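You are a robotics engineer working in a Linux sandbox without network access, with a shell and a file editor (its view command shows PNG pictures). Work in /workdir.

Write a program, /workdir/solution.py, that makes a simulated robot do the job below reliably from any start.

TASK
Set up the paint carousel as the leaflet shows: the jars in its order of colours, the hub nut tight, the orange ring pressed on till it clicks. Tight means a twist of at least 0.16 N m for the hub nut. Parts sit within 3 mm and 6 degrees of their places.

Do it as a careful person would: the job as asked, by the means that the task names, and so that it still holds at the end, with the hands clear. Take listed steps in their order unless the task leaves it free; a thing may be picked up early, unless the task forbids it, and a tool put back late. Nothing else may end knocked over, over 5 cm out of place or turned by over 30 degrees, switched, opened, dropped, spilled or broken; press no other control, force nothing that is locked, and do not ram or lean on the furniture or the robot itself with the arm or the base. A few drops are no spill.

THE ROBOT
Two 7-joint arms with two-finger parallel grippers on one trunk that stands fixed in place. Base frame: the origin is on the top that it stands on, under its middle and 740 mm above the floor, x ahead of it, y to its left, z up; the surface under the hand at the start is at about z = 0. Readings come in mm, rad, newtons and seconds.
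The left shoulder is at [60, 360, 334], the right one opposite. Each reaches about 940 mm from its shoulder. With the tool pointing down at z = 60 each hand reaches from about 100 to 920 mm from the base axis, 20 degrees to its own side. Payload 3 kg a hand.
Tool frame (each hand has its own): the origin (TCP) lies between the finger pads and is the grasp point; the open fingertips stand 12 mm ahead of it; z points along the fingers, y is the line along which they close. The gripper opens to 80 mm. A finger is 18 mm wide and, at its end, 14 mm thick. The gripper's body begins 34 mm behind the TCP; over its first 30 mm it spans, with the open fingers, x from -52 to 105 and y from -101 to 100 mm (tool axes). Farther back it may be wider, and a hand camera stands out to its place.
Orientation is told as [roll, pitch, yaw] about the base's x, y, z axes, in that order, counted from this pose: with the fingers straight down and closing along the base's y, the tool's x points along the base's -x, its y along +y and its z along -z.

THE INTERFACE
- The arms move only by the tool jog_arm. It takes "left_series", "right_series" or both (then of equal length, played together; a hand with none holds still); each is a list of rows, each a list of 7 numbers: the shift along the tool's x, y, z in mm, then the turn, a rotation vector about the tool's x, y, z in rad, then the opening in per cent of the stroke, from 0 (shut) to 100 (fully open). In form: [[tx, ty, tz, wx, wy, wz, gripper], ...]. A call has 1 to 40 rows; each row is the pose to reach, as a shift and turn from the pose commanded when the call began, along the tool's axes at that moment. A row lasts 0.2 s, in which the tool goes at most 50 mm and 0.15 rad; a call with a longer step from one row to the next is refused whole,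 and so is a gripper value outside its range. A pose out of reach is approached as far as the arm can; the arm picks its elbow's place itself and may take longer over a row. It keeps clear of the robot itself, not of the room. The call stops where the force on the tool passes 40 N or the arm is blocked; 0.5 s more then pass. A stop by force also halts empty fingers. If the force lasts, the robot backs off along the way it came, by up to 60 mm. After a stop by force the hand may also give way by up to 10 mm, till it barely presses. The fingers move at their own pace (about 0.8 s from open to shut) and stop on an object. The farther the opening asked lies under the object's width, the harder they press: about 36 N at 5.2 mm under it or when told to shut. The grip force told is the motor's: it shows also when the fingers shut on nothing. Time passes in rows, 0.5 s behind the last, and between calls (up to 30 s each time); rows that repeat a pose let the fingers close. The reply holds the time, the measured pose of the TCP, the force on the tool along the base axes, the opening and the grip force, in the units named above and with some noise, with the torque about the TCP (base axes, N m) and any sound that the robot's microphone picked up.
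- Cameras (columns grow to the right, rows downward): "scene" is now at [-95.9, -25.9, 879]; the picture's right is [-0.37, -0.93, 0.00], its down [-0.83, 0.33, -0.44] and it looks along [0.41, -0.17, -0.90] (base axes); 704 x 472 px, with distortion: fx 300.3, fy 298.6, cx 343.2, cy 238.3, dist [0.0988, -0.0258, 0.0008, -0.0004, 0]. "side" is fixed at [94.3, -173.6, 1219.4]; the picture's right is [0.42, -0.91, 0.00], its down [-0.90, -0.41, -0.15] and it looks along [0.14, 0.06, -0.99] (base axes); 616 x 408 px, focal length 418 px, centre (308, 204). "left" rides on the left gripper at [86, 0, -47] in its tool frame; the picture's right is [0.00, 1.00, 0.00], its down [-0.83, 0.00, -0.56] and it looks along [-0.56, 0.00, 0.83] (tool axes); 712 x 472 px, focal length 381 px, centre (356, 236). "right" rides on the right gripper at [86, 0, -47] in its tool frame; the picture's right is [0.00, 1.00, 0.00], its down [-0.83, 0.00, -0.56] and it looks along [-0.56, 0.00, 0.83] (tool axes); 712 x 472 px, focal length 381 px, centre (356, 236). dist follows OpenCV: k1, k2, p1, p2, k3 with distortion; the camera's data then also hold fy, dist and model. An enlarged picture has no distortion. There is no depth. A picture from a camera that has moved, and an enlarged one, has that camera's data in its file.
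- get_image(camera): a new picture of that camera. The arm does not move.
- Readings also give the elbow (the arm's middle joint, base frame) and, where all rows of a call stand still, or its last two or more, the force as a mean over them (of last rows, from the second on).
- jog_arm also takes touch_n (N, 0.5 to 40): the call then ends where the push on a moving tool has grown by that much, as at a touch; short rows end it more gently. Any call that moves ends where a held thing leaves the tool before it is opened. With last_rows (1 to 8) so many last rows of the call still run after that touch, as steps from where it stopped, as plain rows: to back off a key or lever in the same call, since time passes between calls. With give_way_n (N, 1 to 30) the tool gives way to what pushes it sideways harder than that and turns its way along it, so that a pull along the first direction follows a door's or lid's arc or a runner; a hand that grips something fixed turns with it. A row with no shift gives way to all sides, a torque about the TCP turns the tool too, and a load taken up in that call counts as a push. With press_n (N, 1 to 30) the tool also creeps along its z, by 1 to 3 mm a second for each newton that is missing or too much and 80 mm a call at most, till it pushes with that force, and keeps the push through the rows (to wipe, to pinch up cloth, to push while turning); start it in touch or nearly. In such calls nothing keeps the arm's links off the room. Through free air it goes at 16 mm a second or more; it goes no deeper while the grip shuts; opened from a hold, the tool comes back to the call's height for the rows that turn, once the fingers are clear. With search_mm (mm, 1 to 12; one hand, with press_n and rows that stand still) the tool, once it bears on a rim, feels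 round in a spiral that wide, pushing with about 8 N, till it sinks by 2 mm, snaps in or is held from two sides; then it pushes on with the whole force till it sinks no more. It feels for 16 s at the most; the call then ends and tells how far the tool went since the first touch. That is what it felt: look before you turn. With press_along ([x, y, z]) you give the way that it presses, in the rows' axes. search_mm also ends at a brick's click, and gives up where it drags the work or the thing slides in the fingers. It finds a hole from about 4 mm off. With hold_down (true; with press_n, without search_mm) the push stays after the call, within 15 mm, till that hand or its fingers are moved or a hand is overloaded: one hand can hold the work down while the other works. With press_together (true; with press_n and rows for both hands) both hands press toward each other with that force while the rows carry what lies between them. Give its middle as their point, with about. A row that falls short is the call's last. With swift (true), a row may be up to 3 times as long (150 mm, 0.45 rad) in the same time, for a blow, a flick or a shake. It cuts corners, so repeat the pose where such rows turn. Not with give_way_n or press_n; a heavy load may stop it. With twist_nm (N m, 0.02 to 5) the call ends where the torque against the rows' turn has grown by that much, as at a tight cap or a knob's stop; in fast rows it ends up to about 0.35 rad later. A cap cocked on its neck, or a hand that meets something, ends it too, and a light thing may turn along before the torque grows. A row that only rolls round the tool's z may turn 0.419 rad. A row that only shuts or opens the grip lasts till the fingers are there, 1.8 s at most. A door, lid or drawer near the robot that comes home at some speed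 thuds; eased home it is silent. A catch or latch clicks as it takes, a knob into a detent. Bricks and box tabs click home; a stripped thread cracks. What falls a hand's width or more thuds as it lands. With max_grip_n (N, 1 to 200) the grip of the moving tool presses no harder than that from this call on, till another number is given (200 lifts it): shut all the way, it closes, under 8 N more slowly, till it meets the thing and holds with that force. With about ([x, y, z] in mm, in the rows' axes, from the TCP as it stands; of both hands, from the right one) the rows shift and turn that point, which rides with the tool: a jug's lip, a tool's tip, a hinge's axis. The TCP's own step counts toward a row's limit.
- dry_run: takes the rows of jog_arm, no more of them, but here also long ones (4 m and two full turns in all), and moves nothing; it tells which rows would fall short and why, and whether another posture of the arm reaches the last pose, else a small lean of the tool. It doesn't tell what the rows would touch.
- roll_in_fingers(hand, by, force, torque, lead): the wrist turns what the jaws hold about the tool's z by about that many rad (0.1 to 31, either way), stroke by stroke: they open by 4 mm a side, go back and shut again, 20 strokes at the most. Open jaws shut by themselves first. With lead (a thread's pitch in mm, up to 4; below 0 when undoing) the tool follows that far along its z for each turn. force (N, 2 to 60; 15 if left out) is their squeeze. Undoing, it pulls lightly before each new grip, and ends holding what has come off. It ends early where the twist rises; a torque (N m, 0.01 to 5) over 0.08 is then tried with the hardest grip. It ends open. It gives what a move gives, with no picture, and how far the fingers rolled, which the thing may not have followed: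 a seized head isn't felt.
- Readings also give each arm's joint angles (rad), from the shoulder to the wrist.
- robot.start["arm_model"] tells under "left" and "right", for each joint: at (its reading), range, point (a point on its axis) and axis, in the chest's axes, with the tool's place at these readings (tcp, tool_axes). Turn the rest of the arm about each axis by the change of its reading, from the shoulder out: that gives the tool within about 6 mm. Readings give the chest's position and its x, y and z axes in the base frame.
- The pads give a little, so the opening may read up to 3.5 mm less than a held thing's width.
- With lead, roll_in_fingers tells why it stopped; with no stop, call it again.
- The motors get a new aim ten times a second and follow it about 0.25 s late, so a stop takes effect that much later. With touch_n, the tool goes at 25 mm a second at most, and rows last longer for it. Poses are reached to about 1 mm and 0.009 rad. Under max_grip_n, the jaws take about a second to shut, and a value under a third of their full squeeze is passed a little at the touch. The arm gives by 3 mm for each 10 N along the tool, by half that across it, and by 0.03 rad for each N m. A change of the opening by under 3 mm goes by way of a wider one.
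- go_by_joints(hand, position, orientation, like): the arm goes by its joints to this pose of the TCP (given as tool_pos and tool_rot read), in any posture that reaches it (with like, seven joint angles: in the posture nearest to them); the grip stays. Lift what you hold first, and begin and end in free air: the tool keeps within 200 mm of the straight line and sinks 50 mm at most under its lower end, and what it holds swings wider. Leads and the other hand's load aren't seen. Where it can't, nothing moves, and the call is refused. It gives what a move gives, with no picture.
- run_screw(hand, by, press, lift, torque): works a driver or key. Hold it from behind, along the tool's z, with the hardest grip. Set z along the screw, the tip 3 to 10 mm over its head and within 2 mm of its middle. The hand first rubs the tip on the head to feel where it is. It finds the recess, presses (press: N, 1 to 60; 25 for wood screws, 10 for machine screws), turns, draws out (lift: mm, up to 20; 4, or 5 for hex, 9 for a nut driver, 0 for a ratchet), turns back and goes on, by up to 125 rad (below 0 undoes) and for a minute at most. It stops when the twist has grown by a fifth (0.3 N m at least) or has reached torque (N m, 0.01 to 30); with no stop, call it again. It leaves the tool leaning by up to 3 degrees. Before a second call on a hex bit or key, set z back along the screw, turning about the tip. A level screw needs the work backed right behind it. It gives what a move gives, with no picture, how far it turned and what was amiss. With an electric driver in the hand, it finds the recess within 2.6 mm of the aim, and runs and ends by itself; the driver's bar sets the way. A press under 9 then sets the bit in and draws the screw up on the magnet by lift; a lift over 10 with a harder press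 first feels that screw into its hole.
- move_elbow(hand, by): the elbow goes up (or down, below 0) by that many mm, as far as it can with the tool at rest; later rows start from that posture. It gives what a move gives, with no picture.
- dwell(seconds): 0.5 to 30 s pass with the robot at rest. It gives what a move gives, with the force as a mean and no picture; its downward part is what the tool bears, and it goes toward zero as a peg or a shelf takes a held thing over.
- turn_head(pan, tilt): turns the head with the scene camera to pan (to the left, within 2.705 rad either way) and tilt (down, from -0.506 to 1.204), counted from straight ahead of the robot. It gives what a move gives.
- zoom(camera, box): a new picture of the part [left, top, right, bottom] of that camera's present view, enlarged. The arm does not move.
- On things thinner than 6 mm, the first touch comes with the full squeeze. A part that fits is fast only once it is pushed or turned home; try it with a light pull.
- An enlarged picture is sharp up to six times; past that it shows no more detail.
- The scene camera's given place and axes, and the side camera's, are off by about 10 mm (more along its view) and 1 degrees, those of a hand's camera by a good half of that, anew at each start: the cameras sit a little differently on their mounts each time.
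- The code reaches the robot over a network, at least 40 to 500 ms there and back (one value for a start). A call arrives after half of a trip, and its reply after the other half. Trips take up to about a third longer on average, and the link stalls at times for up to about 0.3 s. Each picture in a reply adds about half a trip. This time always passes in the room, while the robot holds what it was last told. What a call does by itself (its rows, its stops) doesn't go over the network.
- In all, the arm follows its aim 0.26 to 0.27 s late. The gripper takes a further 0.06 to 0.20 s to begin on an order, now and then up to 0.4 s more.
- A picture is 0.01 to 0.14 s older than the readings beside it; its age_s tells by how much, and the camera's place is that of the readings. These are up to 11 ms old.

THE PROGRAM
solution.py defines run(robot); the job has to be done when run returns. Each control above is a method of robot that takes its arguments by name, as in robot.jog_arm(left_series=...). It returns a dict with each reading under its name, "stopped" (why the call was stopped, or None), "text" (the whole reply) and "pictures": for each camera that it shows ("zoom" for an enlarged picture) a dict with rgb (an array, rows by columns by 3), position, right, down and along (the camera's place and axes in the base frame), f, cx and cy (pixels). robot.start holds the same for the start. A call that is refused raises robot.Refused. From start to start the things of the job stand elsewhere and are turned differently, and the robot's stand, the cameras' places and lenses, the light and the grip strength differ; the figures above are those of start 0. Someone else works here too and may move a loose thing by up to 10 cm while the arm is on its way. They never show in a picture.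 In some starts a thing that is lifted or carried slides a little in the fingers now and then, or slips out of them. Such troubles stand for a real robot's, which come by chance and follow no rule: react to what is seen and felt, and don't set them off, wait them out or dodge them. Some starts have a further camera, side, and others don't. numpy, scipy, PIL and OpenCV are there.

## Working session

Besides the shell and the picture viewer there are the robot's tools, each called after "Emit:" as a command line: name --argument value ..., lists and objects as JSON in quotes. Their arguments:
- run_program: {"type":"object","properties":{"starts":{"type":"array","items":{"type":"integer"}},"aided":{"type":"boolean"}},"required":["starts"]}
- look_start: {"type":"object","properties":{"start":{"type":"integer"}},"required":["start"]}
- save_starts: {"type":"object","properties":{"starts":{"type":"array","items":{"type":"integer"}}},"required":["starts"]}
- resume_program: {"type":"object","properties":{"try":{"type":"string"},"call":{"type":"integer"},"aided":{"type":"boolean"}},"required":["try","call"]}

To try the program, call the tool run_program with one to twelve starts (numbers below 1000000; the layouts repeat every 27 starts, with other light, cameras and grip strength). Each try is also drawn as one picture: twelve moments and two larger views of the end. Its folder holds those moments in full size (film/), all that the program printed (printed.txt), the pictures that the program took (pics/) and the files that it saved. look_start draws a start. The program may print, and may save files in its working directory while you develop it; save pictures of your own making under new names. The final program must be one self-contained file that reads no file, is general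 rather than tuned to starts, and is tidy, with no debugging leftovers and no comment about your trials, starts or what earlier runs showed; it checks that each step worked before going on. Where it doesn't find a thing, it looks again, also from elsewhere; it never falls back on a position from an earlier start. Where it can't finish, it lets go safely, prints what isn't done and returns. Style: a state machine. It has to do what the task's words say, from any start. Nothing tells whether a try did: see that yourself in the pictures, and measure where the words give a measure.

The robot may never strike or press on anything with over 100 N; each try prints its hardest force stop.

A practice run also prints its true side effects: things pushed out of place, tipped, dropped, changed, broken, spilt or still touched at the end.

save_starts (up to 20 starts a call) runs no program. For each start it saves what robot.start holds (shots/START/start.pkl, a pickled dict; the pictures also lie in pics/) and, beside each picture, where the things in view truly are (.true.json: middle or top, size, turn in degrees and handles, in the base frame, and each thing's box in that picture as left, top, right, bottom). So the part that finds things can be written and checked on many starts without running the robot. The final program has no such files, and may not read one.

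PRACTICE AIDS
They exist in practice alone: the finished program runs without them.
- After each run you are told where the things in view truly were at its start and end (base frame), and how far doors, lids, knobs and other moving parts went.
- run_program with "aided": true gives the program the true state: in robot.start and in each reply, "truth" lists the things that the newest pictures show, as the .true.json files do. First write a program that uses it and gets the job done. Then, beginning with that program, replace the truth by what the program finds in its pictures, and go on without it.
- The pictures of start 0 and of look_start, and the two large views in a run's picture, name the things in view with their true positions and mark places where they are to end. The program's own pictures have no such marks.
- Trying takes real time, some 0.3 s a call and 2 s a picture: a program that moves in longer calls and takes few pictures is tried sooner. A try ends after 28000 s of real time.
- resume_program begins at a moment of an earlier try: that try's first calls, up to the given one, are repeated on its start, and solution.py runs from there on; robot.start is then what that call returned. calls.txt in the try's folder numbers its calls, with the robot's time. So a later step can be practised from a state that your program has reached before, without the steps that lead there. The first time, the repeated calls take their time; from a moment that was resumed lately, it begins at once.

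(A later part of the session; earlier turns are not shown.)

```bash
cd /workdir && cat src/g_room.py
```

```text
# ---------------------------------------------------------------- the room

HAND = Shape([Box((-20, -102, -110), (20, 102, -34)), Box((-53, -18, -82), (-20, 18, -45)),
              Box((20, -15, -83), (112, 15, -44)), Box((-25, -103, -155), (25, 103, -113)),
              Cylinder(50, -215, -108), Cylinder(70, -370, -215)])
MAST = Shape([Cylinder(50, 0, 30), Box((-40, -25, 30), (72, 25, 104)),
              Cylinder(22, 104, 200, (-16, 0)), Cylinder(24, 200, 320, (-36, 0))])
FLANGE = Box((-160, -98, 0), (5, 98, 20))
ARM_FOOT = Shape([FLANGE, Cylinder(72, 0, 90), Cylinder(50, 90, 400)], bulk=[FLANGE, Cylinder(78, 0, 400)])
ROBOT = [Body(MAST, Pose([0, 0, 0]))] + [Body(ARM_FOOT, Pose([60, y, 0])) for y in (-360, 360)]

TRAVEL_HEIGHT = 185.0  # of the tool; what it holds then passes over the shaft and the jars
HOVER = 62.0  # over a grasp or a release, where the camera checks it
HAND_ROOM = 150.0  # things nearer than this to a grasp may be in the way
ROBOT_ROOM = 130.0  # nearer than this to the robot's body, the arms refuse many grasps


def hand_points(opening):
    return np.concatenate([finger_shape(min(opening, Arm.STROKE)).skin, HAND.skin])


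def distance_to(bodies, points):
    return np.min([body.distance(points) for body in bodies], 0)


def clearance(path, points, bodies, enough=25.0):
    """How near these points of the tool come to the bodies along a path, up to `enough`."""
    swept = np.concatenate([pose.world(points) for pose in path[:1] + subdivided(path, 22.0, 0.2)])
    gap = enough if swept[:, 2].min() > 1.5 else 0.0
    for body in bodies:
        reach = np.hypot(body.shape.radius, body.shape.height / 2) + gap
        near = swept[norm(swept - body.middle) < reach]
        if len(near):
            gap = min(gap, body.distance(near).min())
    return gap


def arm_clearance(arm, path, bodies):
    """How near the wrist and the forearm come to the table and the things on it along a path."""
    balls = np.concatenate([arm.links(pose) for pose in path[:1] + subdivided(path, 45.0, 0.3)])
    gaps = [body.distance(balls).min() for body in bodies if body not in ROBOT]
    return min([balls[:, 2].min() + 15, *gaps]) - 58


class Room:
    """Where things are believed to be, and which parts are mounted."""

    def __init__(self):
        self.base, self.cards, self.parts, self.mounted = None, [], {}, set()
        self.top, self.shunned = None, []  # the table's top, and spots on it that proved awkward

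    def fixed(self):
        return self.bodies(but=STEPS)

    def body(self, name):
        return Body(SHAPES[name], self.parts[name])

    def things(self, but=()):
        """All that stands on the table."""
        base = [Body(BASE, self.base)] if self.base else []
        return base + self.cards + [self.body(name) for name in self.parts if name not in but]

    def bodies(self, but=()):
        return ROBOT + self.things(but)

    def waiting(self):
        return [name for name in STEPS if name not in self.mounted]

    def place_of(self, name):
        """Where the leaflet wants a part; the jars go by the turntable as it sits."""
        if name not in JARS:
            return self.base * PLACES[name]
        index = JARS.index(name)
        turntable = self.parts["turntable"] if "turntable" in self.mounted else self.place_of("turntable")
        return turntable * Pose(SOCKETS[index], spun(index * np.pi / 6))

    def carousel(self):
        """The shape of the turntable with the jars that it holds."""
        jars = [Cylinder(17.4, 16, 46.5, SOCKETS[JARS.index(name)], face=True) for name in JARS if name in self.mounted]
        return Shape(TURNTABLE.solids + jars, TURNTABLE.marks)

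    def turn_carousel(self, pose):
        self.parts["turntable"] = pose
        self.parts.update({name: self.place_of(name) for name in JARS if name in self.mounted})

    def will_be_covered(self, name, arms):
        """Whether the carousel may be in the way of the hands when this part's turn comes."""
        part, grip, turn = self.body(name), GRIPS[kind_of(name)], STEPS.index(name)
        gap = norm(part.pose.p - self.base.p) - TURNTABLE.radius - part.shape.radius
        if gap < 6 or gap < HAND_ROOM and distance_to(ROBOT, part.pose.p) < ROBOT_ROOM:
            return True
        bodies = [Body(SHAPES[other], self.place_of(other)) for other in STEPS[:turn]] + self.fixed()
        return not any(cost < 9 for arm in arms
                       for cost, _ in rated(arm, grasps(name, grip, part.pose, 0.0), hand_points(grip.wide), bodies))

    def release_of(self, name):
        """The part where the hand lets it go, and the bodies beside it there."""
        part = Body(SHAPES[name], self.place_of(name).shifted(DROPS.get(name, 0) * UP))
        return part.pose, apart_from(part, self.bodies(but=[name]))

    def is_crowded(self, name):
        """Whether a hand has no room at a part's place."""
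        (pose, beside), grip = self.release_of(name), GRIPS[kind_of(name)]
        return all(clearance([put], hand_points(grip.loose), beside) <= 3 for put in grasps(name, grip, pose, 0.0))

    def loose_near(self, point, but):
        """The small loose parts that are near enough to a point to hinder a hand there, the nearest first."""
        distances = {name: self.body(name).distance(point) for name in self.waiting()
                     if name in self.parts and name not in (*but, "turntable")}
        return sorted((name for name in distances if distances[name] < HAND_ROOM), key=distances.get)

    def lacking(self, names):
        """The room as it would be without these parts."""
        room = copy.copy(self)
        room.parts = {name: pose for name, pose in self.parts.items() if name not in names}
        return room

    def free_spots(self, name, arm, arms, crowded):
        """Bare places on the table, away from the `crowded` ones, where `arm` can set a part down
        and it is easily taken up again."""
        radius, place = SHAPES[name].radius, self.place_of(name).p
        spots = lattice(range(120, 600, 20), range(-660, 661, 20), [0])
        room = distance_to(self.bodies(but=[name]), spots + 4 * UP) - radius
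        free = ((room > 34) & (distance_to(ROBOT + self.cards, spots + 60 * UP) > 75)
                & (distance_to(ROBOT, spots) > ROBOT_ROOM + 4) & (norm(spots - self.base.p) > 165 + radius))
        able = [other for other in arms if can_release(other, place)]

        def cost(spot, gap):
            return (reach_cost(arm, spot) + min(reach_cost(a, spot) + reach_cost(a, place) for a in able)
                    + 60 / min(gap, 70) + (norm(spot - place) + norm(spot - self.parts[name].p)) / 500
                    + 20 * sum(norm(spot - other) < HAND_ROOM + radius for other in crowded)
                    + 8 * sum(norm(spot - other) < 60 for other in self.shunned)
                    + 50 * (norm((spot - self.parts[name].p)[:2]) < 60))

        best = []
        for value, k in sorted((cost(spots[k], room[k]), k) for k in np.flatnonzero(free)):
            is_new = len(best) < 5 and all(norm(spots[k] - other) > 70 for other in best)
            if value < np.inf and is_new and self.top.is_bare(spots[k], radius + 36):
                best.append(spots[k])
        return best


# ---------------------------------------------------------------- planning

TILTS = (0.0, 0.3, -0.15, 0.6, -0.3, 0.9, -0.48, -0.62, 1.0, 1.1)  # of the tool, its camera's side up

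# From the travel height down to the grasp; from that height to over the release; the part's pose at the end.
Move = namedtuple("Move", "ladder route goal")


def ladders(arm, pose, back):
    """Ways down to a pose from the travel height: straight, from farther out, from ahead."""
    hover = pose.shifted(HOVER * back)
    top = hover.at_height(max(TRAVEL_HEIGHT, hover.p[2] + 1))
    outward = unit((pose.p - arm.shoulder) * [1, 1, 0])
    return [[top.shifted(shift), hover, pose] for shift in (0 * UP, 90 * outward, 100 * LEVEL[0])]


def routes(arm, start, end):
    """The stops between two poses at the travel height or over it: direct, or turning in the open."""
    a, b = arm.polar(start), arm.polar(end)
    azimuth = arm.sign * np.clip(arm.sign * (a[1] + b[1]) / 2, -0.7, 0.9)
    return [end], [arm.from_polar([460, azimuth, max(a[2], b[2], 230), *pose[3:]]) for pose in (a, b)] + [end]


def find_route(arm, before, put, points, bodies):
    """A clear route to over `put` that the arm can go, with its way down, after the path `before`."""
    start = before[-1] if before else arm.pose
    for top, hover, _ in ladders(arm, put, UP):
        for stops in routes(arm, start, top):
            route = arm.swing([start] + stops) + [hover]
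            if (clearance([start] + route, points, bodies) > 5 and arm_clearance(arm, [start] + route, bodies) > 0
                    and arm.can_follow(before + route + [put])):
                return route
    return None


def reach_cost(arm, wrist):
    """How ill it suits the arm to have its wrist over that point."""
    radius, inward = norm((wrist - arm.shoulder)[:2]), -arm.sign * bearing_of(wrist - arm.shoulder)
    if not 215 < radius < 795:
        return np.inf
    return max(340 - radius, 0) / 20 + max(radius - 650, 0) / 40 + 4 * max(inward - 1.15, 0)


def can_release(arm, wrist):
    """Near its own shoulder a loaded arm runs into the robot's body."""
    return 305 < norm((wrist - arm.shoulder)[:2]) < 795


def awkwardness(arm, pose):
    """How far from its ease a pose takes the arm; infinite where it is not worth asking."""
    radius, _, _, _, pitch, wrist = arm.polar(pose)
    twist = abs(wrist - Arm.WRIST_MIDDLE * arm.sign)
    if radius > 930 or any(norm(wrist_of(pose) - place) < 30 for place in arm.balked):
        return np.inf
    return reach_cost(arm, wrist_of(pose)) + 4 * max(twist - 2.3, 0) + 0.15 * twist + 3 * abs(pitch)


def grips_of(name, pose, righting=True):
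    """The grips for a part that rests like this, and the same by the fingertips, only just open enough."""
    grips, length = [GRIPS[kind_of(name)]], SHAPES[name].height
    if name == "sponge":
        grips = [grip for grip in (*grips, SPONGE_LENGTHWISE) if abs(pose.R[2, grip.axis]) < 0.72]
    if not righting and name != "scrubber" and abs(pose.R[2, 2]) < 0.35:  # by its two ends
        grips.append(Grip(length / 2, length, grips[0].force, length + 20, length + 14, axis=2))
    return grips, [grip._replace(wide=grip.width + 9, loose=grip.width + 9, shy=10) for grip in grips]


def grasps(name, grip, pose, tilt):
    """Poses of the tool that hold a part with that grip, however it rests."""
    height, levels = SHAPES[name].height, Body(SHAPES[name], pose).skin()[:, 2]
    along = height - grip.height if pose.lean > HEAD_DOWN else min(grip.height, height + 5 * pose.R[2, 2])
    point = pose.world(along * UP)
    point[2] = max(levels.max() - 8 if grip.axis == 2 else point[2], 2.5 + 12 * np.cos(tilt) + 9 * abs(np.sin(tilt)))
    if name == "sponge" or grip.axis == 2:
        yaw, count = bearing_of(pose.R[:, grip.axis]) - np.pi / 2, 2
    else:
        yaw, count = (bearing_of(pose.R[:, 2]), 2) if np.sin(pose.lean) > UPRIGHT else (pose.yaw, 24)
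    lifts = (0, 5) if 2 < levels.min() and point[2] < levels.min() + 22 else (0,)
    turns = [tool_axes(0, tilt, yaw + k * 2 * np.pi / count) for k in range(count)]
    return [Pose(point + lift * UP - grip.shy * abs(np.sin(tilt)) * axes[:, 2], axes) for lift in lifts for axes in turns]


def held_in(tool, pose):
    """A part's pose in the tool's frame, once the fingers have centred and squared it."""
    held, across = tool.inverse() * pose, np.array([1, 0, 1])
    if abs(held.R[1, 2]) > 0.7:
        return held
    squaring = turned(np.cross(held.R[:, 2], unit(held.R[:, 2] * across)))
    return Pose(squaring @ held.p * across, squaring @ held.R)


def set_downs(part, spots, held, righting):
    """Poses of the tool that set a part on these spots: as it lay or, with `righting`, upright (on its side
    if it was head down). Where the hand would meet the table, the part is left to tip or sink the last bit."""
    up, hand = held.R @ (UP if righting else part.pose.R[2]), hand_points(Arm.STROKE)
    slant = np.arctan2(-up[0], -up[2])
    pitch = np.sign(slant) * np.pi / 2 * (righting and part.pose.lean > HEAD_DOWN) - slant
    for gap, tip in itertools.product((0, 3), np.linspace(0, 0.22, 12)):
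        axes = tool_axes(0, pitch - np.sign(pitch) * tip, 0) @ held.R
        put = resting(part.shape, 0 * UP, axes).shifted(gap * UP) * held.inverse()
        if put.world(hand)[:, 2].min() > 2:
            return [pose * put for spot in spots for pose in turns_of(Pose(spot), 12)]
    return []


def rated(arm, poses, points, bodies, back=None):
    """(cost, pose) of those poses that the hand can come to, the best first."""
    options = []
    for pose in poses:
        cost = awkwardness(arm, pose)
        if cost < np.inf:
            path = [pose, pose.shifted(HOVER * (-pose.R[:, 2] if back is None else back))]
            gap = clearance(path, points, bodies)
            if gap > 3 and (gap := min(gap, arm_clearance(arm, path, bodies))) > 3:
                options.append((cost + 40 / gap, pose))
    return sorted(options, key=lambda option: option[0])


def turns_of(pose, count):
    return [pose * Pose([0, 0, 0], spun(k * 2 * np.pi / count)) for k in range(count)]


def apart_from(body, others):
    """The other bodies, but for those that this one rests on."""
    return [other for other in others if other.distance(body.skin()).min() > 4]


class Planner:
    """Finds how one arm takes a part from where it is to its place, or else to rest on one of some spots."""

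    def __init__(self, arm, room, name, grip, spots, righting):
        self.arm, self.name, self.grip, self.spots, self.righting = arm, name, grip, spots, righting
        self.part, self.others = room.body(name), room.bodies(but=[name])
        self.place, self.beside = room.release_of(name) if spots is None else (None, self.others)
        self.open_hand, self.loose_hand = hand_points(grip.wide), hand_points(grip.loose)
        self.releases, self.reachable = {}, {}

    def can_reach(self, pose):
        key = tuple(np.round(np.append(pose.p / 4, 20 * pose.R[:2])))
        if key not in self.reachable:
            self.reachable[key] = self.arm.can_reach(pose)
        return self.reachable[key]

    def rate_releases(self, held):
        if self.spots is None:
            poses = [goal * held.inverse() for goal in turns_of(self.place, LIKENESS.get(self.name, 24))]
        else:
            poses = set_downs(self.part, self.spots, held, self.righting)
        poses = [pose for pose in poses if can_release(self.arm, wrist_of(pose))]
        options = rated(self.arm, poses, self.loose_hand, self.beside, UP)
        return [(cost + self.righting_cost(put * held), put) for cost, put in options]

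    def righting_cost(self, pose):
        """How hard it will be to stand the part up, if this pose leaves it on its side."""
        if not FALLEN < pose.lean < HEAD_DOWN:
            return 0.0
        grip = grips_of(self.name, pose)[0][0]
        from_its_head = [pick for tilt in (-0.48, 0.9) for pick in grasps(self.name, grip, pose, tilt)
                         if pick.R[:, 2] @ pose.R[:, 2] < 0]
        costs = [cost for cost, _ in rated(self.arm, from_its_head, self.open_hand, self.others)]
        return np.mean((costs + [30, 30])[:2])

    def puts(self, pick, held):
        """(cost, the tool's pose) of the releases that go with a grasp, the best first."""
        turn_matters = self.name in LIKENESS and self.spots is None
        key = tuple(np.round(np.append(held.p, 50 * (held.R if turn_matters else held.R[:, 2]))))
        if key not in self.releases:
            self.releases[key] = self.rate_releases(held)
        options, arm = [], self.arm
        for cost, put in self.releases[key]:
            wrist = arm.polar(put)[5]
            if self.name == "nut" and self.spots is None:  # its first turn onto the thread has to be a long one
                cost += 2 * max(Arm.WRIST_MIDDLE * arm.sign + 1.8 - wrist, 0)
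            options.append((cost + 0.15 * abs(wrist - arm.polar(pick)[5]) + norm(put.p - pick.p) / 400, put))
        return sorted(options, key=lambda option: option[0])

    def picks(self, tilt):
        """(cost, grasp, its releases), the best first."""
        options, poses = [], grasps(self.name, self.grip, self.part.pose, tilt)
        for cost, pick in rated(self.arm, poses, self.open_hand, self.others):
            if self.part.distance(pick.world(HAND.skin)).min() > 2:
                puts = self.puts(pick, held_in(pick, self.part.pose))
                options += [(cost + puts[0][0], pick, puts)] if puts else []
        return sorted(options, key=lambda option: option[0])

    def route_for(self, before, held, puts):
        """A route to one of the best releases and the part's pose there, or None."""
        load = np.concatenate([self.loose_hand, held.world(self.part.shape.skin)])
        for put in itertools.islice((put for _, put in puts[:12] if self.can_reach(put)), 3):
            route = find_route(self.arm, before, put, load, self.others)
            if route:
                return route, put * held
        return None

    def search(self, picks, travel, visits=4):
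        """Takes the hand over a grasp from which the whole move can be made, and returns that move."""
        for _, pick, puts in picks:
            if not (self.can_reach(pick) and any(self.can_reach(put) for _, put in puts[:12])):
                continue
            held, back = held_in(pick, self.part.pose), -pick.R[:, 2]
            for top, hover, _ in ladders(self.arm, pick, back):
                lift = [pick.shifted(8 * back), hover, top]
                if (clearance([hover, top], self.open_hand, self.others) > 5
                        and clearance(lift, held.world(self.part.shape.skin), apart_from(self.part, self.others)) > 2
                        and self.can_reach(top) and travel(top) and self.arm.can_follow([hover, pick])):
                    found = self.route_for([hover, pick, hover, top], held, puts)
                    if found:
                        return Move([top, hover, pick], *found)
                    break
            visits -= 1
            if not visits:
                break
        return None
```

```bash
cd /workdir && sed -n 1,330p src/h_job.py
```

```text
# ---------------------------------------------------------------- the job

# Where the cameras look over the table from: side, the camera's place, the tool's pitch and yaw.
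SURVEY = [("left", (400, 380, 480), 0.35, 0), ("left", (200, 170, 480), 0.6, 0),
          ("right", (200, -170, 480), 0.6, 0), ("right", (400, -250, 480), 0.35, 0)]
CORNERS = [("left", (330, 600, 420), 0.6, 0.9), ("left", (480, 200, 420), 0.5, -1.5),
           ("right", (480, -200, 420), 0.5, 1.5), ("right", (330, -600, 420), 0.6, -0.9)]
PATIENCE = 14  # troubles with one part before the job is given up
MOST_STEPS = 900


class GiveUp(Exception):
    """The job cannot be finished."""


class Job:
    """The state machine: each state is a method that returns the next one."""

    def __init__(self, robot):
        self.arms = [Arm(robot, side) for side in ("left", "right")]
        self.arm, self.room, self.views = None, Room(), []
        self.name, self.grip, self.aside, self.move = None, None, False, None
        self.held, self.held_as_seen, self.goal = None, None, None
        self.fastened = set()  # parts that were felt to get tight or heard to click
        self.troubles, self.asides, self.hemmed_in, self.centrings = Counter(), Counter(), {}, 0

    def run(self):
        state = self.wake
        for _ in range(MOST_STEPS):
            try:
                state = state()
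            except Trouble as trouble:
                print(f"{self.name or 'setting out'}: {trouble}")
                self.troubles[self.name] += 1
                state = self.recover if self.troubles[self.name] <= PATIENCE else None
            except GiveUp as reason:
                print(reason)
                state = None
            if not state:
                break
        self.finish()

    # -- moving about and looking

    def use(self, arm):
        """Makes this the arm at work; the other one goes to its rest."""
        if self.arm not in (None, arm):
            self.park()
        self.arm = arm

    def park(self):
        arm = self.arm
        if offset(arm.pose, arm.rest)[0] < 20 or self.travel(arm.rest):
            return
        for shift in (120 * UP, 120 * LEVEL[0], 120 * unit(arm.rest.p - arm.pose.p)):
            if self.travel(arm.pose.shifted(shift)) and self.travel(arm.rest):
                return
        raise Trouble(f"the {arm.side} arm has no way to its rest")

    def rise(self):
        """Takes the hand up to the travel height by the clearest way that the arm can go."""
        arm, bodies = self.arm, self.room.bodies(but=[self.name])
        if arm.pose.p[2] > TRAVEL_HEIGHT - 10:
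            return
        backs = (-arm.pose.R[:, 2], UP) if arm.pose.p[2] < HOVER else (0 * UP,)
        ways = [[hover, top] for back in backs for top, hover, _ in ladders(arm, arm.pose, back)]
        gaps = [clearance(way, hand_points(arm.aim), bodies, 8.0) for way in ways]
        for gap, way in sorted(zip(gaps, ways), key=lambda option: -option[0]):
            if arm.can_follow(way):
                return arm.go(way) if gap > 3 else arm.go(way, touch_n=8)

    def travel(self, pose):
        """Takes the empty hand to a pose at the travel height or over it, if there is a way.
        The arm itself keeps clear of the robot."""
        self.rise()
        arm, things = self.arm, self.room.things()
        points = hand_points(arm.aim)
        here, there = clearance([arm.pose], points, things), clearance([pose], points, things)
        for stops in routes(arm, arm.pose, pose):
            path = arm.swing([arm.pose] + stops)
            if there > 5 and clearance([arm.pose] + path, points, things) >= min(here, there, 12) - 3:
                if all(arm.jump(stop) for stop in stops):
                    return True
                path = arm.swing([arm.pose] + stops)
                if arm.can_follow(path):
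                    arm.go(path)
                    return True
        return False

    def look_from(self, pose):
        if not (self.arm.can_reach(pose) and self.travel(pose)):
            return []
        if self.arm.aim < Arm.STROKE:
            self.arm.open(Arm.STROKE)
        return [self.arm.look()]

    def look_round(self, stations):
        views = []
        for side, place, pitch, yaw in stations:
            self.use(next(arm for arm in self.arms if arm.side == side))
            views += self.look_from(camera_pose(np.array(place), 0, yaw, pitch))
        return views

    def look_at(self, point, distance, count, pitch=0.35, span=None):
        """Pictures of a point from different sides, if need be from farther off and lower down;
        with `span`, enlarged ones."""
        views, screens = [], [body for body in self.room.bodies() if body.distance(point) > 12]
        for stand in ((distance, pitch), (distance + 80, -0.3)):
            poses = [camera_pose(point, stand[0], yaw, stand[1]) for yaw in np.arange(12) * np.pi / 6]
            poses = [pose for pose in poses if not any(b.hides(point[None], pose.world(CAMERA_PLACE)) for b in screens)]
            for arm in sorted(self.arms, key=lambda arm: reach_cost(arm, point) + (arm is not self.arm)):
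                for _, pose in rated(arm, poses, hand_points(Arm.STROKE), self.room.bodies()):
                    if len(views) < count and all(offset(pose, view.tool)[1] > 1.3 - 0.6 * (stand[1] < 0) for view in views):
                        self.use(arm)
                        views += [arm.enlarge(view, point, span) if span else view for view in self.look_from(pose)]
        return views

    def close_views(self, point):
        return self.look_at(point, 255, 3, pitch=0.0, span=SHAPES[self.name].radius + 36)

    def ever_wider_looks(self, point):
        if point is not None:
            yield self.look_at(point, 330, 2)
            yield self.look_round(SURVEY)
        for station in CORNERS:
            yield self.look_round([station])
        if point is None:
            yield self.look_round(SURVEY)

    def near(self, point, but=()):
        return [body for body in self.room.bodies(but) if body.distance(point) < 200]

    def identify(self, views):
        """Brings the loose parts' poses up to date with what these views show."""
        room = self.room
        if "turntable" not in room.parts:
            pose = find_turntable(views, room.fixed())
            room.parts.update({"turntable": pose} if pose else {})
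        loose = [name for name in room.waiting()
                 if name != "turntable" and (name not in room.parts or room.parts[name].lean < UPRIGHT)]
        known = room.bodies(but=loose)
        names = [name for name in loose if name not in room.parts
                 or tone_at(views, room.parts[name].world(face_points(name)), known) is not None]
        if names:
            room.parts.update(named(sightings(views, names, known), names, room.parts))
        print("   parts", {n: p.p[:2].round().tolist() for n, p in room.parts.items() if n in names})  # dev

    def look_closely(self, spot):
        """The part's pose from enlarged pictures of that spot, whichever way up it is; or None."""
        views = self.close_views(spot)
        fit = examine(views, self.name, spot, self.near(spot, but=[self.name]), 2) if views else None
        return fit.pose if fit and fit.quality > 0.45 else None

    def spots_of_part(self, views):
        """Where these views show something like the part, the likeliest first."""
        room, name = self.room, self.name
        if name in room.parts:
            yield room.body(name).middle
        known = room.bodies(but=[name])
        masks = known, [body for body in known if body.shape not in (BASE, TURNTABLE)]
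        spots = [spot for masked in masks for spot in coloured_spots(views, name, known, masked)]
        spots += round_spots(views, name, known) if name != "sponge" else []
        fits = [examine(views, name, spot, self.near(spot, but=[name]), 1) for spot in distinct(spots)]
        fits = sorted((fit for fit in fits if fit.quality > 0.2), key=lambda fit: -fit.quality)
        yield from distinct([Body(SHAPES[name], fit.pose).middle for fit in fits])[:3]

    def find_small_part(self, views):
        self.identify(views)
        closer = map(self.look_closely, self.spots_of_part(views))
        return next(filter(None, closer), self.room.parts.get(self.name))

    def recognise(self, views, name, pose):
        """The pose of a part that should be at `pose`, or None if the views don't show it there."""
        blockers = self.near(pose.p, but=[name])
        fit = fit_pose(views, SHAPES[name], pose, level_freedoms(name, pose), (6, 4, 2, 1.5), blockers)
        has_face = name != "turntable" and pose.lean < UPRIGHT
        tone = tone_at(views, fit.pose.world(face_points(name)), blockers) if has_face else None
        print("   recognise", name, fit.pose.p, fit.pose.p - pose.p, "%.3f q %.2f n %d" % (offset(fit.pose, pose)[1], *fit[1:]), tone, tone is not None and tone_gap(tone, name))  # dev
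        return fit.pose if fit.quality > 0.35 and (tone is None or tone_gap(tone, name) < 5) else None

    def is_in_place(self, views, name):
        place = self.room.place_of(name)
        seen = self.recognise(views, name, place)
        return bool(seen) and offset(seen, place)[0] < (3.5 if name in (*JARS, "sponge") else 2.8)

    def has_got_into_place(self, views):
        middle = Body(SHAPES[self.name], self.room.place_of(self.name)).middle
        return self.is_in_place(views, self.name) and self.is_in_place(self.close_views(middle), self.name)

    def is_on_its_place(self):
        """Whether the part stands in its place or just over it, mounted or not."""
        pose, place = self.room.parts[self.name], self.room.place_of(self.name)
        return norm((pose.p - place.p)[:2]) < 5 and abs(pose.p[2] - place.p[2]) < 14 and pose.lean < 2 * UPRIGHT

    def check_carousel(self, views, blockers=()):
        """Measures how the mounted turntable is turned; it has some play on its shaft."""
        room = self.room
        blockers = [*blockers, *(room.body(name) for name in room.mounted & {"nut"})]
        fit = fit_pose(views, room.carousel(), room.parts["turntable"], SLIDE_AND_SPIN, (8, 5, 3, 2, 1.5), blockers)
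        print("   carousel %.2f deg q %.2f n %d" % (np.degrees(wrap(fit.pose.yaw - self.room.place_of("turntable").yaw)), *fit[1:]))  # dev
        place = room.place_of("turntable")
        if fit.quality < 0.25 or offset(fit.pose, place)[0] > 3:
            raise Trouble("the turntable is not seen in its place")
        room.turn_carousel(Pose((fit.pose.p + place.p) / 2, fit.pose.R))

    def fit_in_fingers(self, view, pose, freedoms=None, reaches=(5, 3, 2, 1, 1)):
        """Fits the held part; the pads leave it free to shift along them and to turn between them."""
        freedoms = freedoms or ((0, 2, 4, 5) if self.name == "turntable" else (0, 2, 4))
        neighbours = [self.room.body(name) for name in self.room.loose_near(pose.p, but=[self.name])]
        return fit_pose([view], SHAPES[self.name], pose, freedoms, reaches, neighbours, view.tool)

    def slide_in_fingers(self, view):
        """How the part has moved in the tool's frame since it was last seen there; None if it has not."""
        before = view.tool * self.held_as_seen
        stayed = self.fit_in_fingers(view, before, (2,), (1,))
        starts = [before.shifted(-drop * UP) for drop in (0, 7)]
        sunk = [self.fit_in_fingers(view, start, (2,)) for start in starts]
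        tipped = [self.fit_in_fingers(view, start) for start in starts]
        print("   slid", *["%.2f" % f.quality for f in [stayed, *sunk, *tipped]])  # dev
        options = [(stayed.quality + 0.22, stayed), *((fit.quality + 0.08, fit) for fit in sunk),
                   *((fit.quality, fit) for fit in tipped)]
        best = max(options, key=lambda option: option[0])[1]
        if best.quality < 0.25 or not self.is_holding():
            raise Trouble("it is not seen between the fingers")
        if best is not stayed: print("   SLIDE", view.tool.local(best.pose.p) - self.held_as_seen.p, offset(best.pose, before)[1])  # dev
        return None if best is stayed else view.tool.inverse() * best.pose * self.held_as_seen.inverse()

    def is_holding(self):
        return self.held is not None and self.arm.aim == 0 and -4.5 < self.arm.opening - self.grip.width < 3

    def is_over_goal(self):
        return self.goal is not None and norm((self.arm.pose.p - self.put().p)[:2]) < 20

    def is_stuck(self):
        """Tries to draw the held part up from its goal."""
        return self.is_over_goal() and self.arm.follow([self.put().shifted(HOVER * UP)], touch_n=12)

    def put(self):
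        return self.goal * self.held.inverse()

    # -- states: getting to know the table

    def wake(self):
        for arm in self.arms:
            arm.go([arm.pose.at_height(arm.rest.p[2])])
        for arm in sorted(self.arms, key=lambda arm: -arm.sign * arm.pose.p[1]):
            self.use(arm)
        return self.survey

    def survey(self):
        self.views = self.look_round(SURVEY)
        self.room.base = find_base(self.views) or find_base(self.views + self.look_round(CORNERS))
        if not self.room.base:
            raise Trouble("the carousel's base is not seen")
        self.room.cards = find_cards(self.views, self.room.fixed())
        return self.calibrate

    def calibrate(self):
        """Learns how each camera sits on its hand, and where exactly the base is."""
        fits = []
        for arm in sorted(self.arms, key=lambda arm: arm is not self.arm):
            self.use(arm)
            radius, azimuth = arm.polar(self.room.base * Pose([0, -55, 0]))[:2]
            views = [view for view in self.views if view.lens is arm.lens]
            for wrist, z in ((1.4, 220), (-0.2, 185), (-1.8, 220)):
                views += self.look_from(arm.from_polar([max(radius, 350), azimuth, z, 0, 0.25, arm.sign * wrist]))
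            fits.append(fit_mount(views, arm.lens, self.room.base, ROBOT))
            print("  ", arm.side, len(views), fits[-1].pose.p, fits[-1].pose.yaw, fits[-1][1:], arm.lens.mount.p, 1000 * rotvec_of(arm.lens.mount.R))  # dev
        a, b = (fit.pose for fit in fits)
        if min(fit.quality for fit in fits) < 0.4 or offset(a, b)[0] > 3:
            raise Trouble("the two cameras disagree about the base")
        self.room.base = Pose((a.p + b.p) / 2, spun(a.yaw + wrap(b.yaw - a.yaw) / 2))
        return self.locate

    def locate(self):
        self.room.cards = []
        self.room.cards = find_cards(self.views, self.room.fixed())
        self.identify(self.views)
        self.room.top = TableTop(self.views, [self.room.body(name) for name in self.room.parts])
        return self.choose

    def search(self):
        """Looks for a part that is not where it was thought to be: near by, then everywhere."""
        room, name = self.room, self.name
        last = room.body(name).middle if name in room.parts else None
        room.parts.pop(name, None)
        for views in filter(None, self.ever_wider_looks(last)):
            if name == room.waiting()[0] and self.has_got_into_place(views):
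                room.parts[name] = room.place_of(name)
                if name in self.fastened or name not in FASTENERS:
                    room.mounted.add(name)
                return self.choose
            pose = find_fallen_turntable(views) if name == "turntable" else self.find_small_part(views)
            if pose:
                room.parts[name] = pose
                return self.choose
        raise GiveUp(f"{name}: it is not to be seen anywhere")

    # -- states: moving one part

    def choose(self):
        """The next step of the leaflet; what the turntable would cover is set aside before that one."""
        room = self.room
        waiting = room.waiting()
        if not waiting:
            return self.inspect
        unseen = [name for name in waiting if name not in room.parts]
        if unseen:
            self.name = unseen[0]
            return self.search
        covered = (name for name in waiting[1:]
                   if waiting[0] == "turntable" and self.asides[name] < 4 and room.will_be_covered(name, self.arms))
        self.name = next(covered, waiting[0])
        self.aside, self.hemmed_in = False, {}
        is_ready = room.parts[self.name].lean < UPRIGHT or self.name == "turntable" or self.is_on_its_place()
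        return self.plan if self.name == waiting[0] and is_ready else self.set_aside

    def spots_for(self, arm, room):
        return room.free_spots(self.name, arm, self.arms, self.hemmed_in.values())

    def offers(self, room):
        """(planner, its grasps) for the part in that room, the easiest first.
        A part that has fallen over is righted on the way, or else moved as it lies."""
        pose = room.parts[self.name]
        spots = {arm: self.spots_for(arm, room) if self.aside else None for arm in self.arms}
        for righting in (True, False) if pose.lean > FALLEN else (True,):
            tilts = TILTS[::-1] if righting and pose.lean > FALLEN else TILTS
            for grips in grips_of(self.name, pose, righting) if self.aside else [[GRIPS[kind_of(self.name)]]]:
                planners = [Planner(arm, room, self.name, grip, spots[arm], righting)
```

```bash
cd /workdir && sed -n 330,610p src/h_job.py
```

```text
                planners = [Planner(arm, room, self.name, grip, spots[arm], righting)
                            for arm in self.arms for grip in grips]
                for tilt in tilts if self.aside or self.name == "turntable" else [0.0]:
                    offers = [(planner, picks) for planner in planners if (picks := planner.picks(tilt))]
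                    if offers: print("   offers", tilt, "aside" * self.aside, righting, [(p.arm.side, p.grip.wide, len(k), round(k[0][0], 1)) for p, k in offers])  # dev
                    yield from sorted(offers, key=lambda offer: offer[1][0][0] + (offer[0].arm is not self.arm))

    def plan(self):
        """Finds an arm and a grasp. A part that cannot go straight to its place is set aside first."""
        for planner, picks in self.offers(self.room):
            self.use(planner.arm)
            self.grip, self.move = planner.grip, planner.search(picks, self.travel)
            if self.move:
                return self.approach
        if self.name in self.room.mounted:
            raise GiveUp(f"{self.name}: no arm can turn it to the middle of its play")
        return self.make_room if self.aside or self.room.is_crowded(self.name) else self.set_aside

    def set_aside(self):
        self.aside = True
        self.asides[self.name] += 1
        self.room.shunned.append(self.room.parts[self.name].at_height(0).p)
        if self.asides[self.name] > PATIENCE:
            raise GiveUp(f"{self.name}: no arm can take it to its place")
        return self.plan

    def make_room(self):
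        """Turns to a neighbour that keeps the hand from the part, or from its place."""
        room = self.room
        self.hemmed_in[self.name] = (room.parts[self.name] if self.aside else room.place_of(self.name)).at_height(0).p
        neighbours = room.loose_near(self.hemmed_in[self.name], but=self.hemmed_in)
        for count, neighbour in enumerate(neighbours, 1):
            cleared = room.lacking(neighbours[:count])
            if any(self.offers(cleared)) if self.aside else not cleared.is_crowded(self.name):
                self.name = neighbour
                return self.set_aside
        raise Trouble("no arm can get at it")

    def approach(self):
        """Comes down to over the part and looks whether it is still there."""
        _, hover, _ = self.move.ladder
        self.arm.aim = self.grip.wide
        self.arm.go([hover])
        believed = self.room.parts[self.name]
        seen = self.recognise([self.arm.look()], self.name, believed)
        if not seen:
            raise Trouble("it is no longer where it was")
        self.room.parts[self.name] = seen
        if offset(seen, believed)[0] > 6:
            return self.plan
        self.move.ladder[2] = seen * believed.inverse() * self.move.ladder[2]
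        return self.grasp

    def grasp(self):
        arm, pick, self.goal = self.arm, self.move.ladder[2], None
        if arm.lower(pick, -pick.R[:, 2]) > 2.5:
            raise Trouble("the fingers met something on their way down")
        arm.shut(self.grip.force)
        self.held = held_in(arm.pose, self.room.parts[self.name])
        if not self.is_holding():
            raise Trouble("the fingers did not close on it")
        if not self.aside and self.is_on_its_place():
            self.goal, self.held_as_seen = Pose(self.move.goal.p, spun((arm.pose * self.held).yaw)), None
            return self.centre if self.name in self.room.mounted else self.mounting()
        view = arm.look()
        fit = self.fit_in_fingers(view, view.tool * self.held, reaches=(3, 2, 1, 1))
        print("   held", self.held.p, "seen", view.tool.local(fit.pose.p), fit[1:])  # dev
        is_seen = fit.quality > 0.3 and fit.count > 30  # a neighbour may stand before the camera
        self.held_as_seen, self.goal = view.tool.inverse() * fit.pose if is_seen else self.held, self.move.goal
        return self.carry

    def carry(self):
        top, hover, _ = self.move.ladder
        self.arm.go([hover], step=20.0)
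        self.arm.go([top] + self.move.route, step=30.0)
        return self.align

    def align(self):
        """Over the goal: looks how the part lies in the fingers and, for a jar, where its socket is."""
        view = self.arm.look()
        slide, put = self.slide_in_fingers(view), self.put()
        if slide:
            self.held, self.held_as_seen = slide * self.held, slide * self.held_as_seen
        if self.aside:
            if slide:
                part = Body(SHAPES[self.name], put * self.held)
                self.goal = resting(part.shape, part.middle, part.pose.R)
            return self.set_down
        if self.name in JARS:
            self.check_carousel([view], [Body(JAR, view.tool * self.held)])
            self.goal = Pose(self.room.place_of(self.name).p, self.goal.R)
        return self.mounting()

    def mounting(self):
        return {"nut": self.thread, "ring": self.snap_on}.get(self.name, self.seat)

    def set_down(self):
        if self.arm.lower(self.put().shifted(-1.5 * UP)) > 8:
            self.room.shunned.append(self.goal.at_height(0).p)
            raise Trouble("it met something on its way down to the table")
        return self.release

    def seat(self):
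        """Lowers the part into its place; if it binds, pushes, and then feels round for the way in."""
        arm, put = self.arm, self.put()
        arm.lower(put)
        for force, options in ((8, {}), (10, {"search_mm": 5})):
            if arm.pose.p[2] - put.p[2] > 1.5 and self.name not in DROPS:
                arm.press(force, **options)
        print("   seat", arm.pose.p - put.p)  # dev
        if arm.pose.p[2] - put.p[2] > 3.5:
            raise Trouble("it does not go into its place")
        return self.release

    def regrip(self, force):
        """Lets go of the nut, turns the wrist back and takes hold again."""
        arm = self.arm
        arm.open(self.grip.loose)
        arm.twist(min(arm.free_turn - 5.0, 0), step=0.4)
        arm.go([Pose([*self.goal.p[:2], arm.pose.p[2]], tool_axes(0, 0, tool_angles(arm.pose.R)[2]))])
        arm.shut(force)
        if not self.is_holding():
            raise Trouble("the fingers did not close on it")

    def thread(self):
        """Sets the nut on the stud and runs it down until it bears."""
        arm = self.arm
        if arm.lower(self.put().shifted(4 * UP)) > 6:
            arm.press(8, search_mm=3)
        if arm.pose.p[2] - self.put().p[2] > 11:
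            raise Trouble("it does not meet the stud as it should")
        arm.twist(min(1.5, arm.free_turn - 0.2), step=0.15, press_n=3)
        for _ in range(12):
            if arm.twist(min(4.6, arm.free_turn - 0.2), THREAD_PITCH, twist_nm=0.1):
                return self.tighten
            self.regrip(self.grip.force)
        raise Trouble("it does not come to bear")

    def tighten(self):
        arm = self.arm
        arm.shut(200)
        for _ in range(30):
            if arm.free_turn < 0.3:
                self.regrip(200)
            arm.twist(0.06)
            if arm.read("moment")[2] >= TIGHT:
                self.fastened.add("nut")
                return self.release
        raise Trouble("it does not get tight")

    def snap_on(self):
        """Presses the ring onto the cup until it clicks; from on top if the grip is not enough."""
        arm, put = self.arm, self.put()
        arm.sounds.clear()
        if arm.lower(put) > 6:
            arm.press(8, search_mm=3)
        if arm.pose.p[2] - put.p[2] > 6:
            raise Trouble("it does not sit on the cup's rim")
        for force in (15, 20):
            if not arm.sounds:
                arm.press(force)
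        if not arm.sounds:
            arm.open(self.grip.loose)
            arm.go([put.shifted(25 * UP)])
            arm.open(34)
            arm.lower(put.shifted(8 * UP))
            arm.press(30)
            arm.go([put.shifted(25 * UP)])
        if not arm.sounds:
            raise Trouble("it does not click")
        self.fastened.add("ring")
        return self.release

    def release(self):
        arm, room = self.arm, self.room
        was_upright = room.parts[self.name].lean < UPRIGHT
        arm.open(self.grip.loose)
        room.parts[self.name], self.held = self.goal if self.aside else room.place_of(self.name), None
        arm.go([arm.pose.shifted(HOVER * UP)], step=15.0)
        if self.aside:
            return self.verify_aside if was_upright else self.search
        return self.verify

    def verify_aside(self):
        seen = self.recognise([self.arm.look()], self.name, self.room.parts[self.name])
        if not seen:
            raise Trouble("it is not seen where it was set down")
        self.room.parts[self.name] = seen
        return self.choose

    def verify(self):
        room, name, views = self.room, self.name, [self.arm.look()]
        if name in (*JARS, "turntable"):
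            self.check_carousel(views, [room.body(name)] if name in JARS else [])
        if name != "turntable":
            room.parts[name] = room.place_of(name)
            if not self.is_in_place(views, name):
                raise Trouble("it is not seen in its place")
        if name in FASTENERS and name not in self.fastened:
            raise Trouble("it is in its place, but not fast")
        room.mounted.add(name)
        return self.choose

    # -- states: after a trouble, and at the end

    def recover(self):
        arm, room = self.arm, self.room
        if not room.parts:
            return self.survey
        if self.is_holding():
            if self.name in room.mounted or self.is_stuck():
                return self.release
            again = self.is_over_goal() and not self.aside and self.troubles[self.name] % 2
            return self.align if again and self.held_as_seen else self.put_back
        if self.held and self.name not in room.mounted:  # it fell somewhere on the last stretch
            way = (room.parts[self.name].p - arm.pose.p) * [1, 1, 0]
            room.parts[self.name] = Pose(arm.pose.at_height(0).p + way * min(0.5, 80 / (norm(way) + 1)))
        self.held = None
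        arm.open(max(arm.aim, self.grip.wide) if self.grip else Arm.STROKE)
        return self.choose if self.name in room.mounted else self.search

    def put_back(self):
        """Takes the part in the hand to a free spot, or to where it was, to be picked up anew."""
        self.rise()
        self.aside = True
        arm, pose, spots = self.arm, self.room.parts[self.name], self.spots_for(self.arm, self.room)
        planner = Planner(arm, self.room, self.name, self.grip, spots, righting=False)
        found = (planner.route_for([], self.held, planner.puts(arm.pose, self.held))
                 or planner.route_for([], self.held, [(0, pose * self.held.inverse())]))
        if not found:
            raise Trouble("there is no way to set it down")
        route, self.goal = found
        arm.go(route, step=30.0)
        return self.set_down

    def inspect(self):
        """Looks over the finished carousel."""
        room = self.room
        views = self.look_at(room.base.world([0, -60, 80]), 270, 2)
        self.check_carousel(views)
        for name in ("nut", *JARS, "sponge", "ring"):
            if not self.is_in_place(views, name):
                self.name = name
                room.mounted.discard(name)
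                raise Trouble("it is no longer seen in its place")
        if offset(room.parts["turntable"], room.place_of("turntable"))[1] > 0.02 and self.centrings < 4:
            self.name, self.aside = "turntable", False
            self.centrings += 1
            return self.plan
        return None

    def centre(self):
        """Turns the mounted turntable to the middle of its play."""
        self.goal = self.room.place_of("turntable")
        self.arm.twist(wrap(self.room.parts["turntable"].yaw - self.goal.yaw), step=0.03)
        return self.release

    def finish(self):
        """Puts down what is still in the hand, takes the hands clear and tells how the job stands."""
        with contextlib.suppress(Trouble):
            if self.is_holding() and not self.is_stuck():
                self.put_back()
                self.set_down()
        with contextlib.suppress(Trouble):
            if self.is_holding():
                self.arm.follow([self.arm.pose.at_height(self.grip.height)], touch_n=4)
                self.arm.open(self.grip.loose)
        with contextlib.suppress(Trouble):
            self.park()
        waiting = self.room.waiting()
        print("Not done: " + ", ".join(waiting) if waiting else "All parts are in their places.")


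def run(robot):
    Job(robot).run()
```

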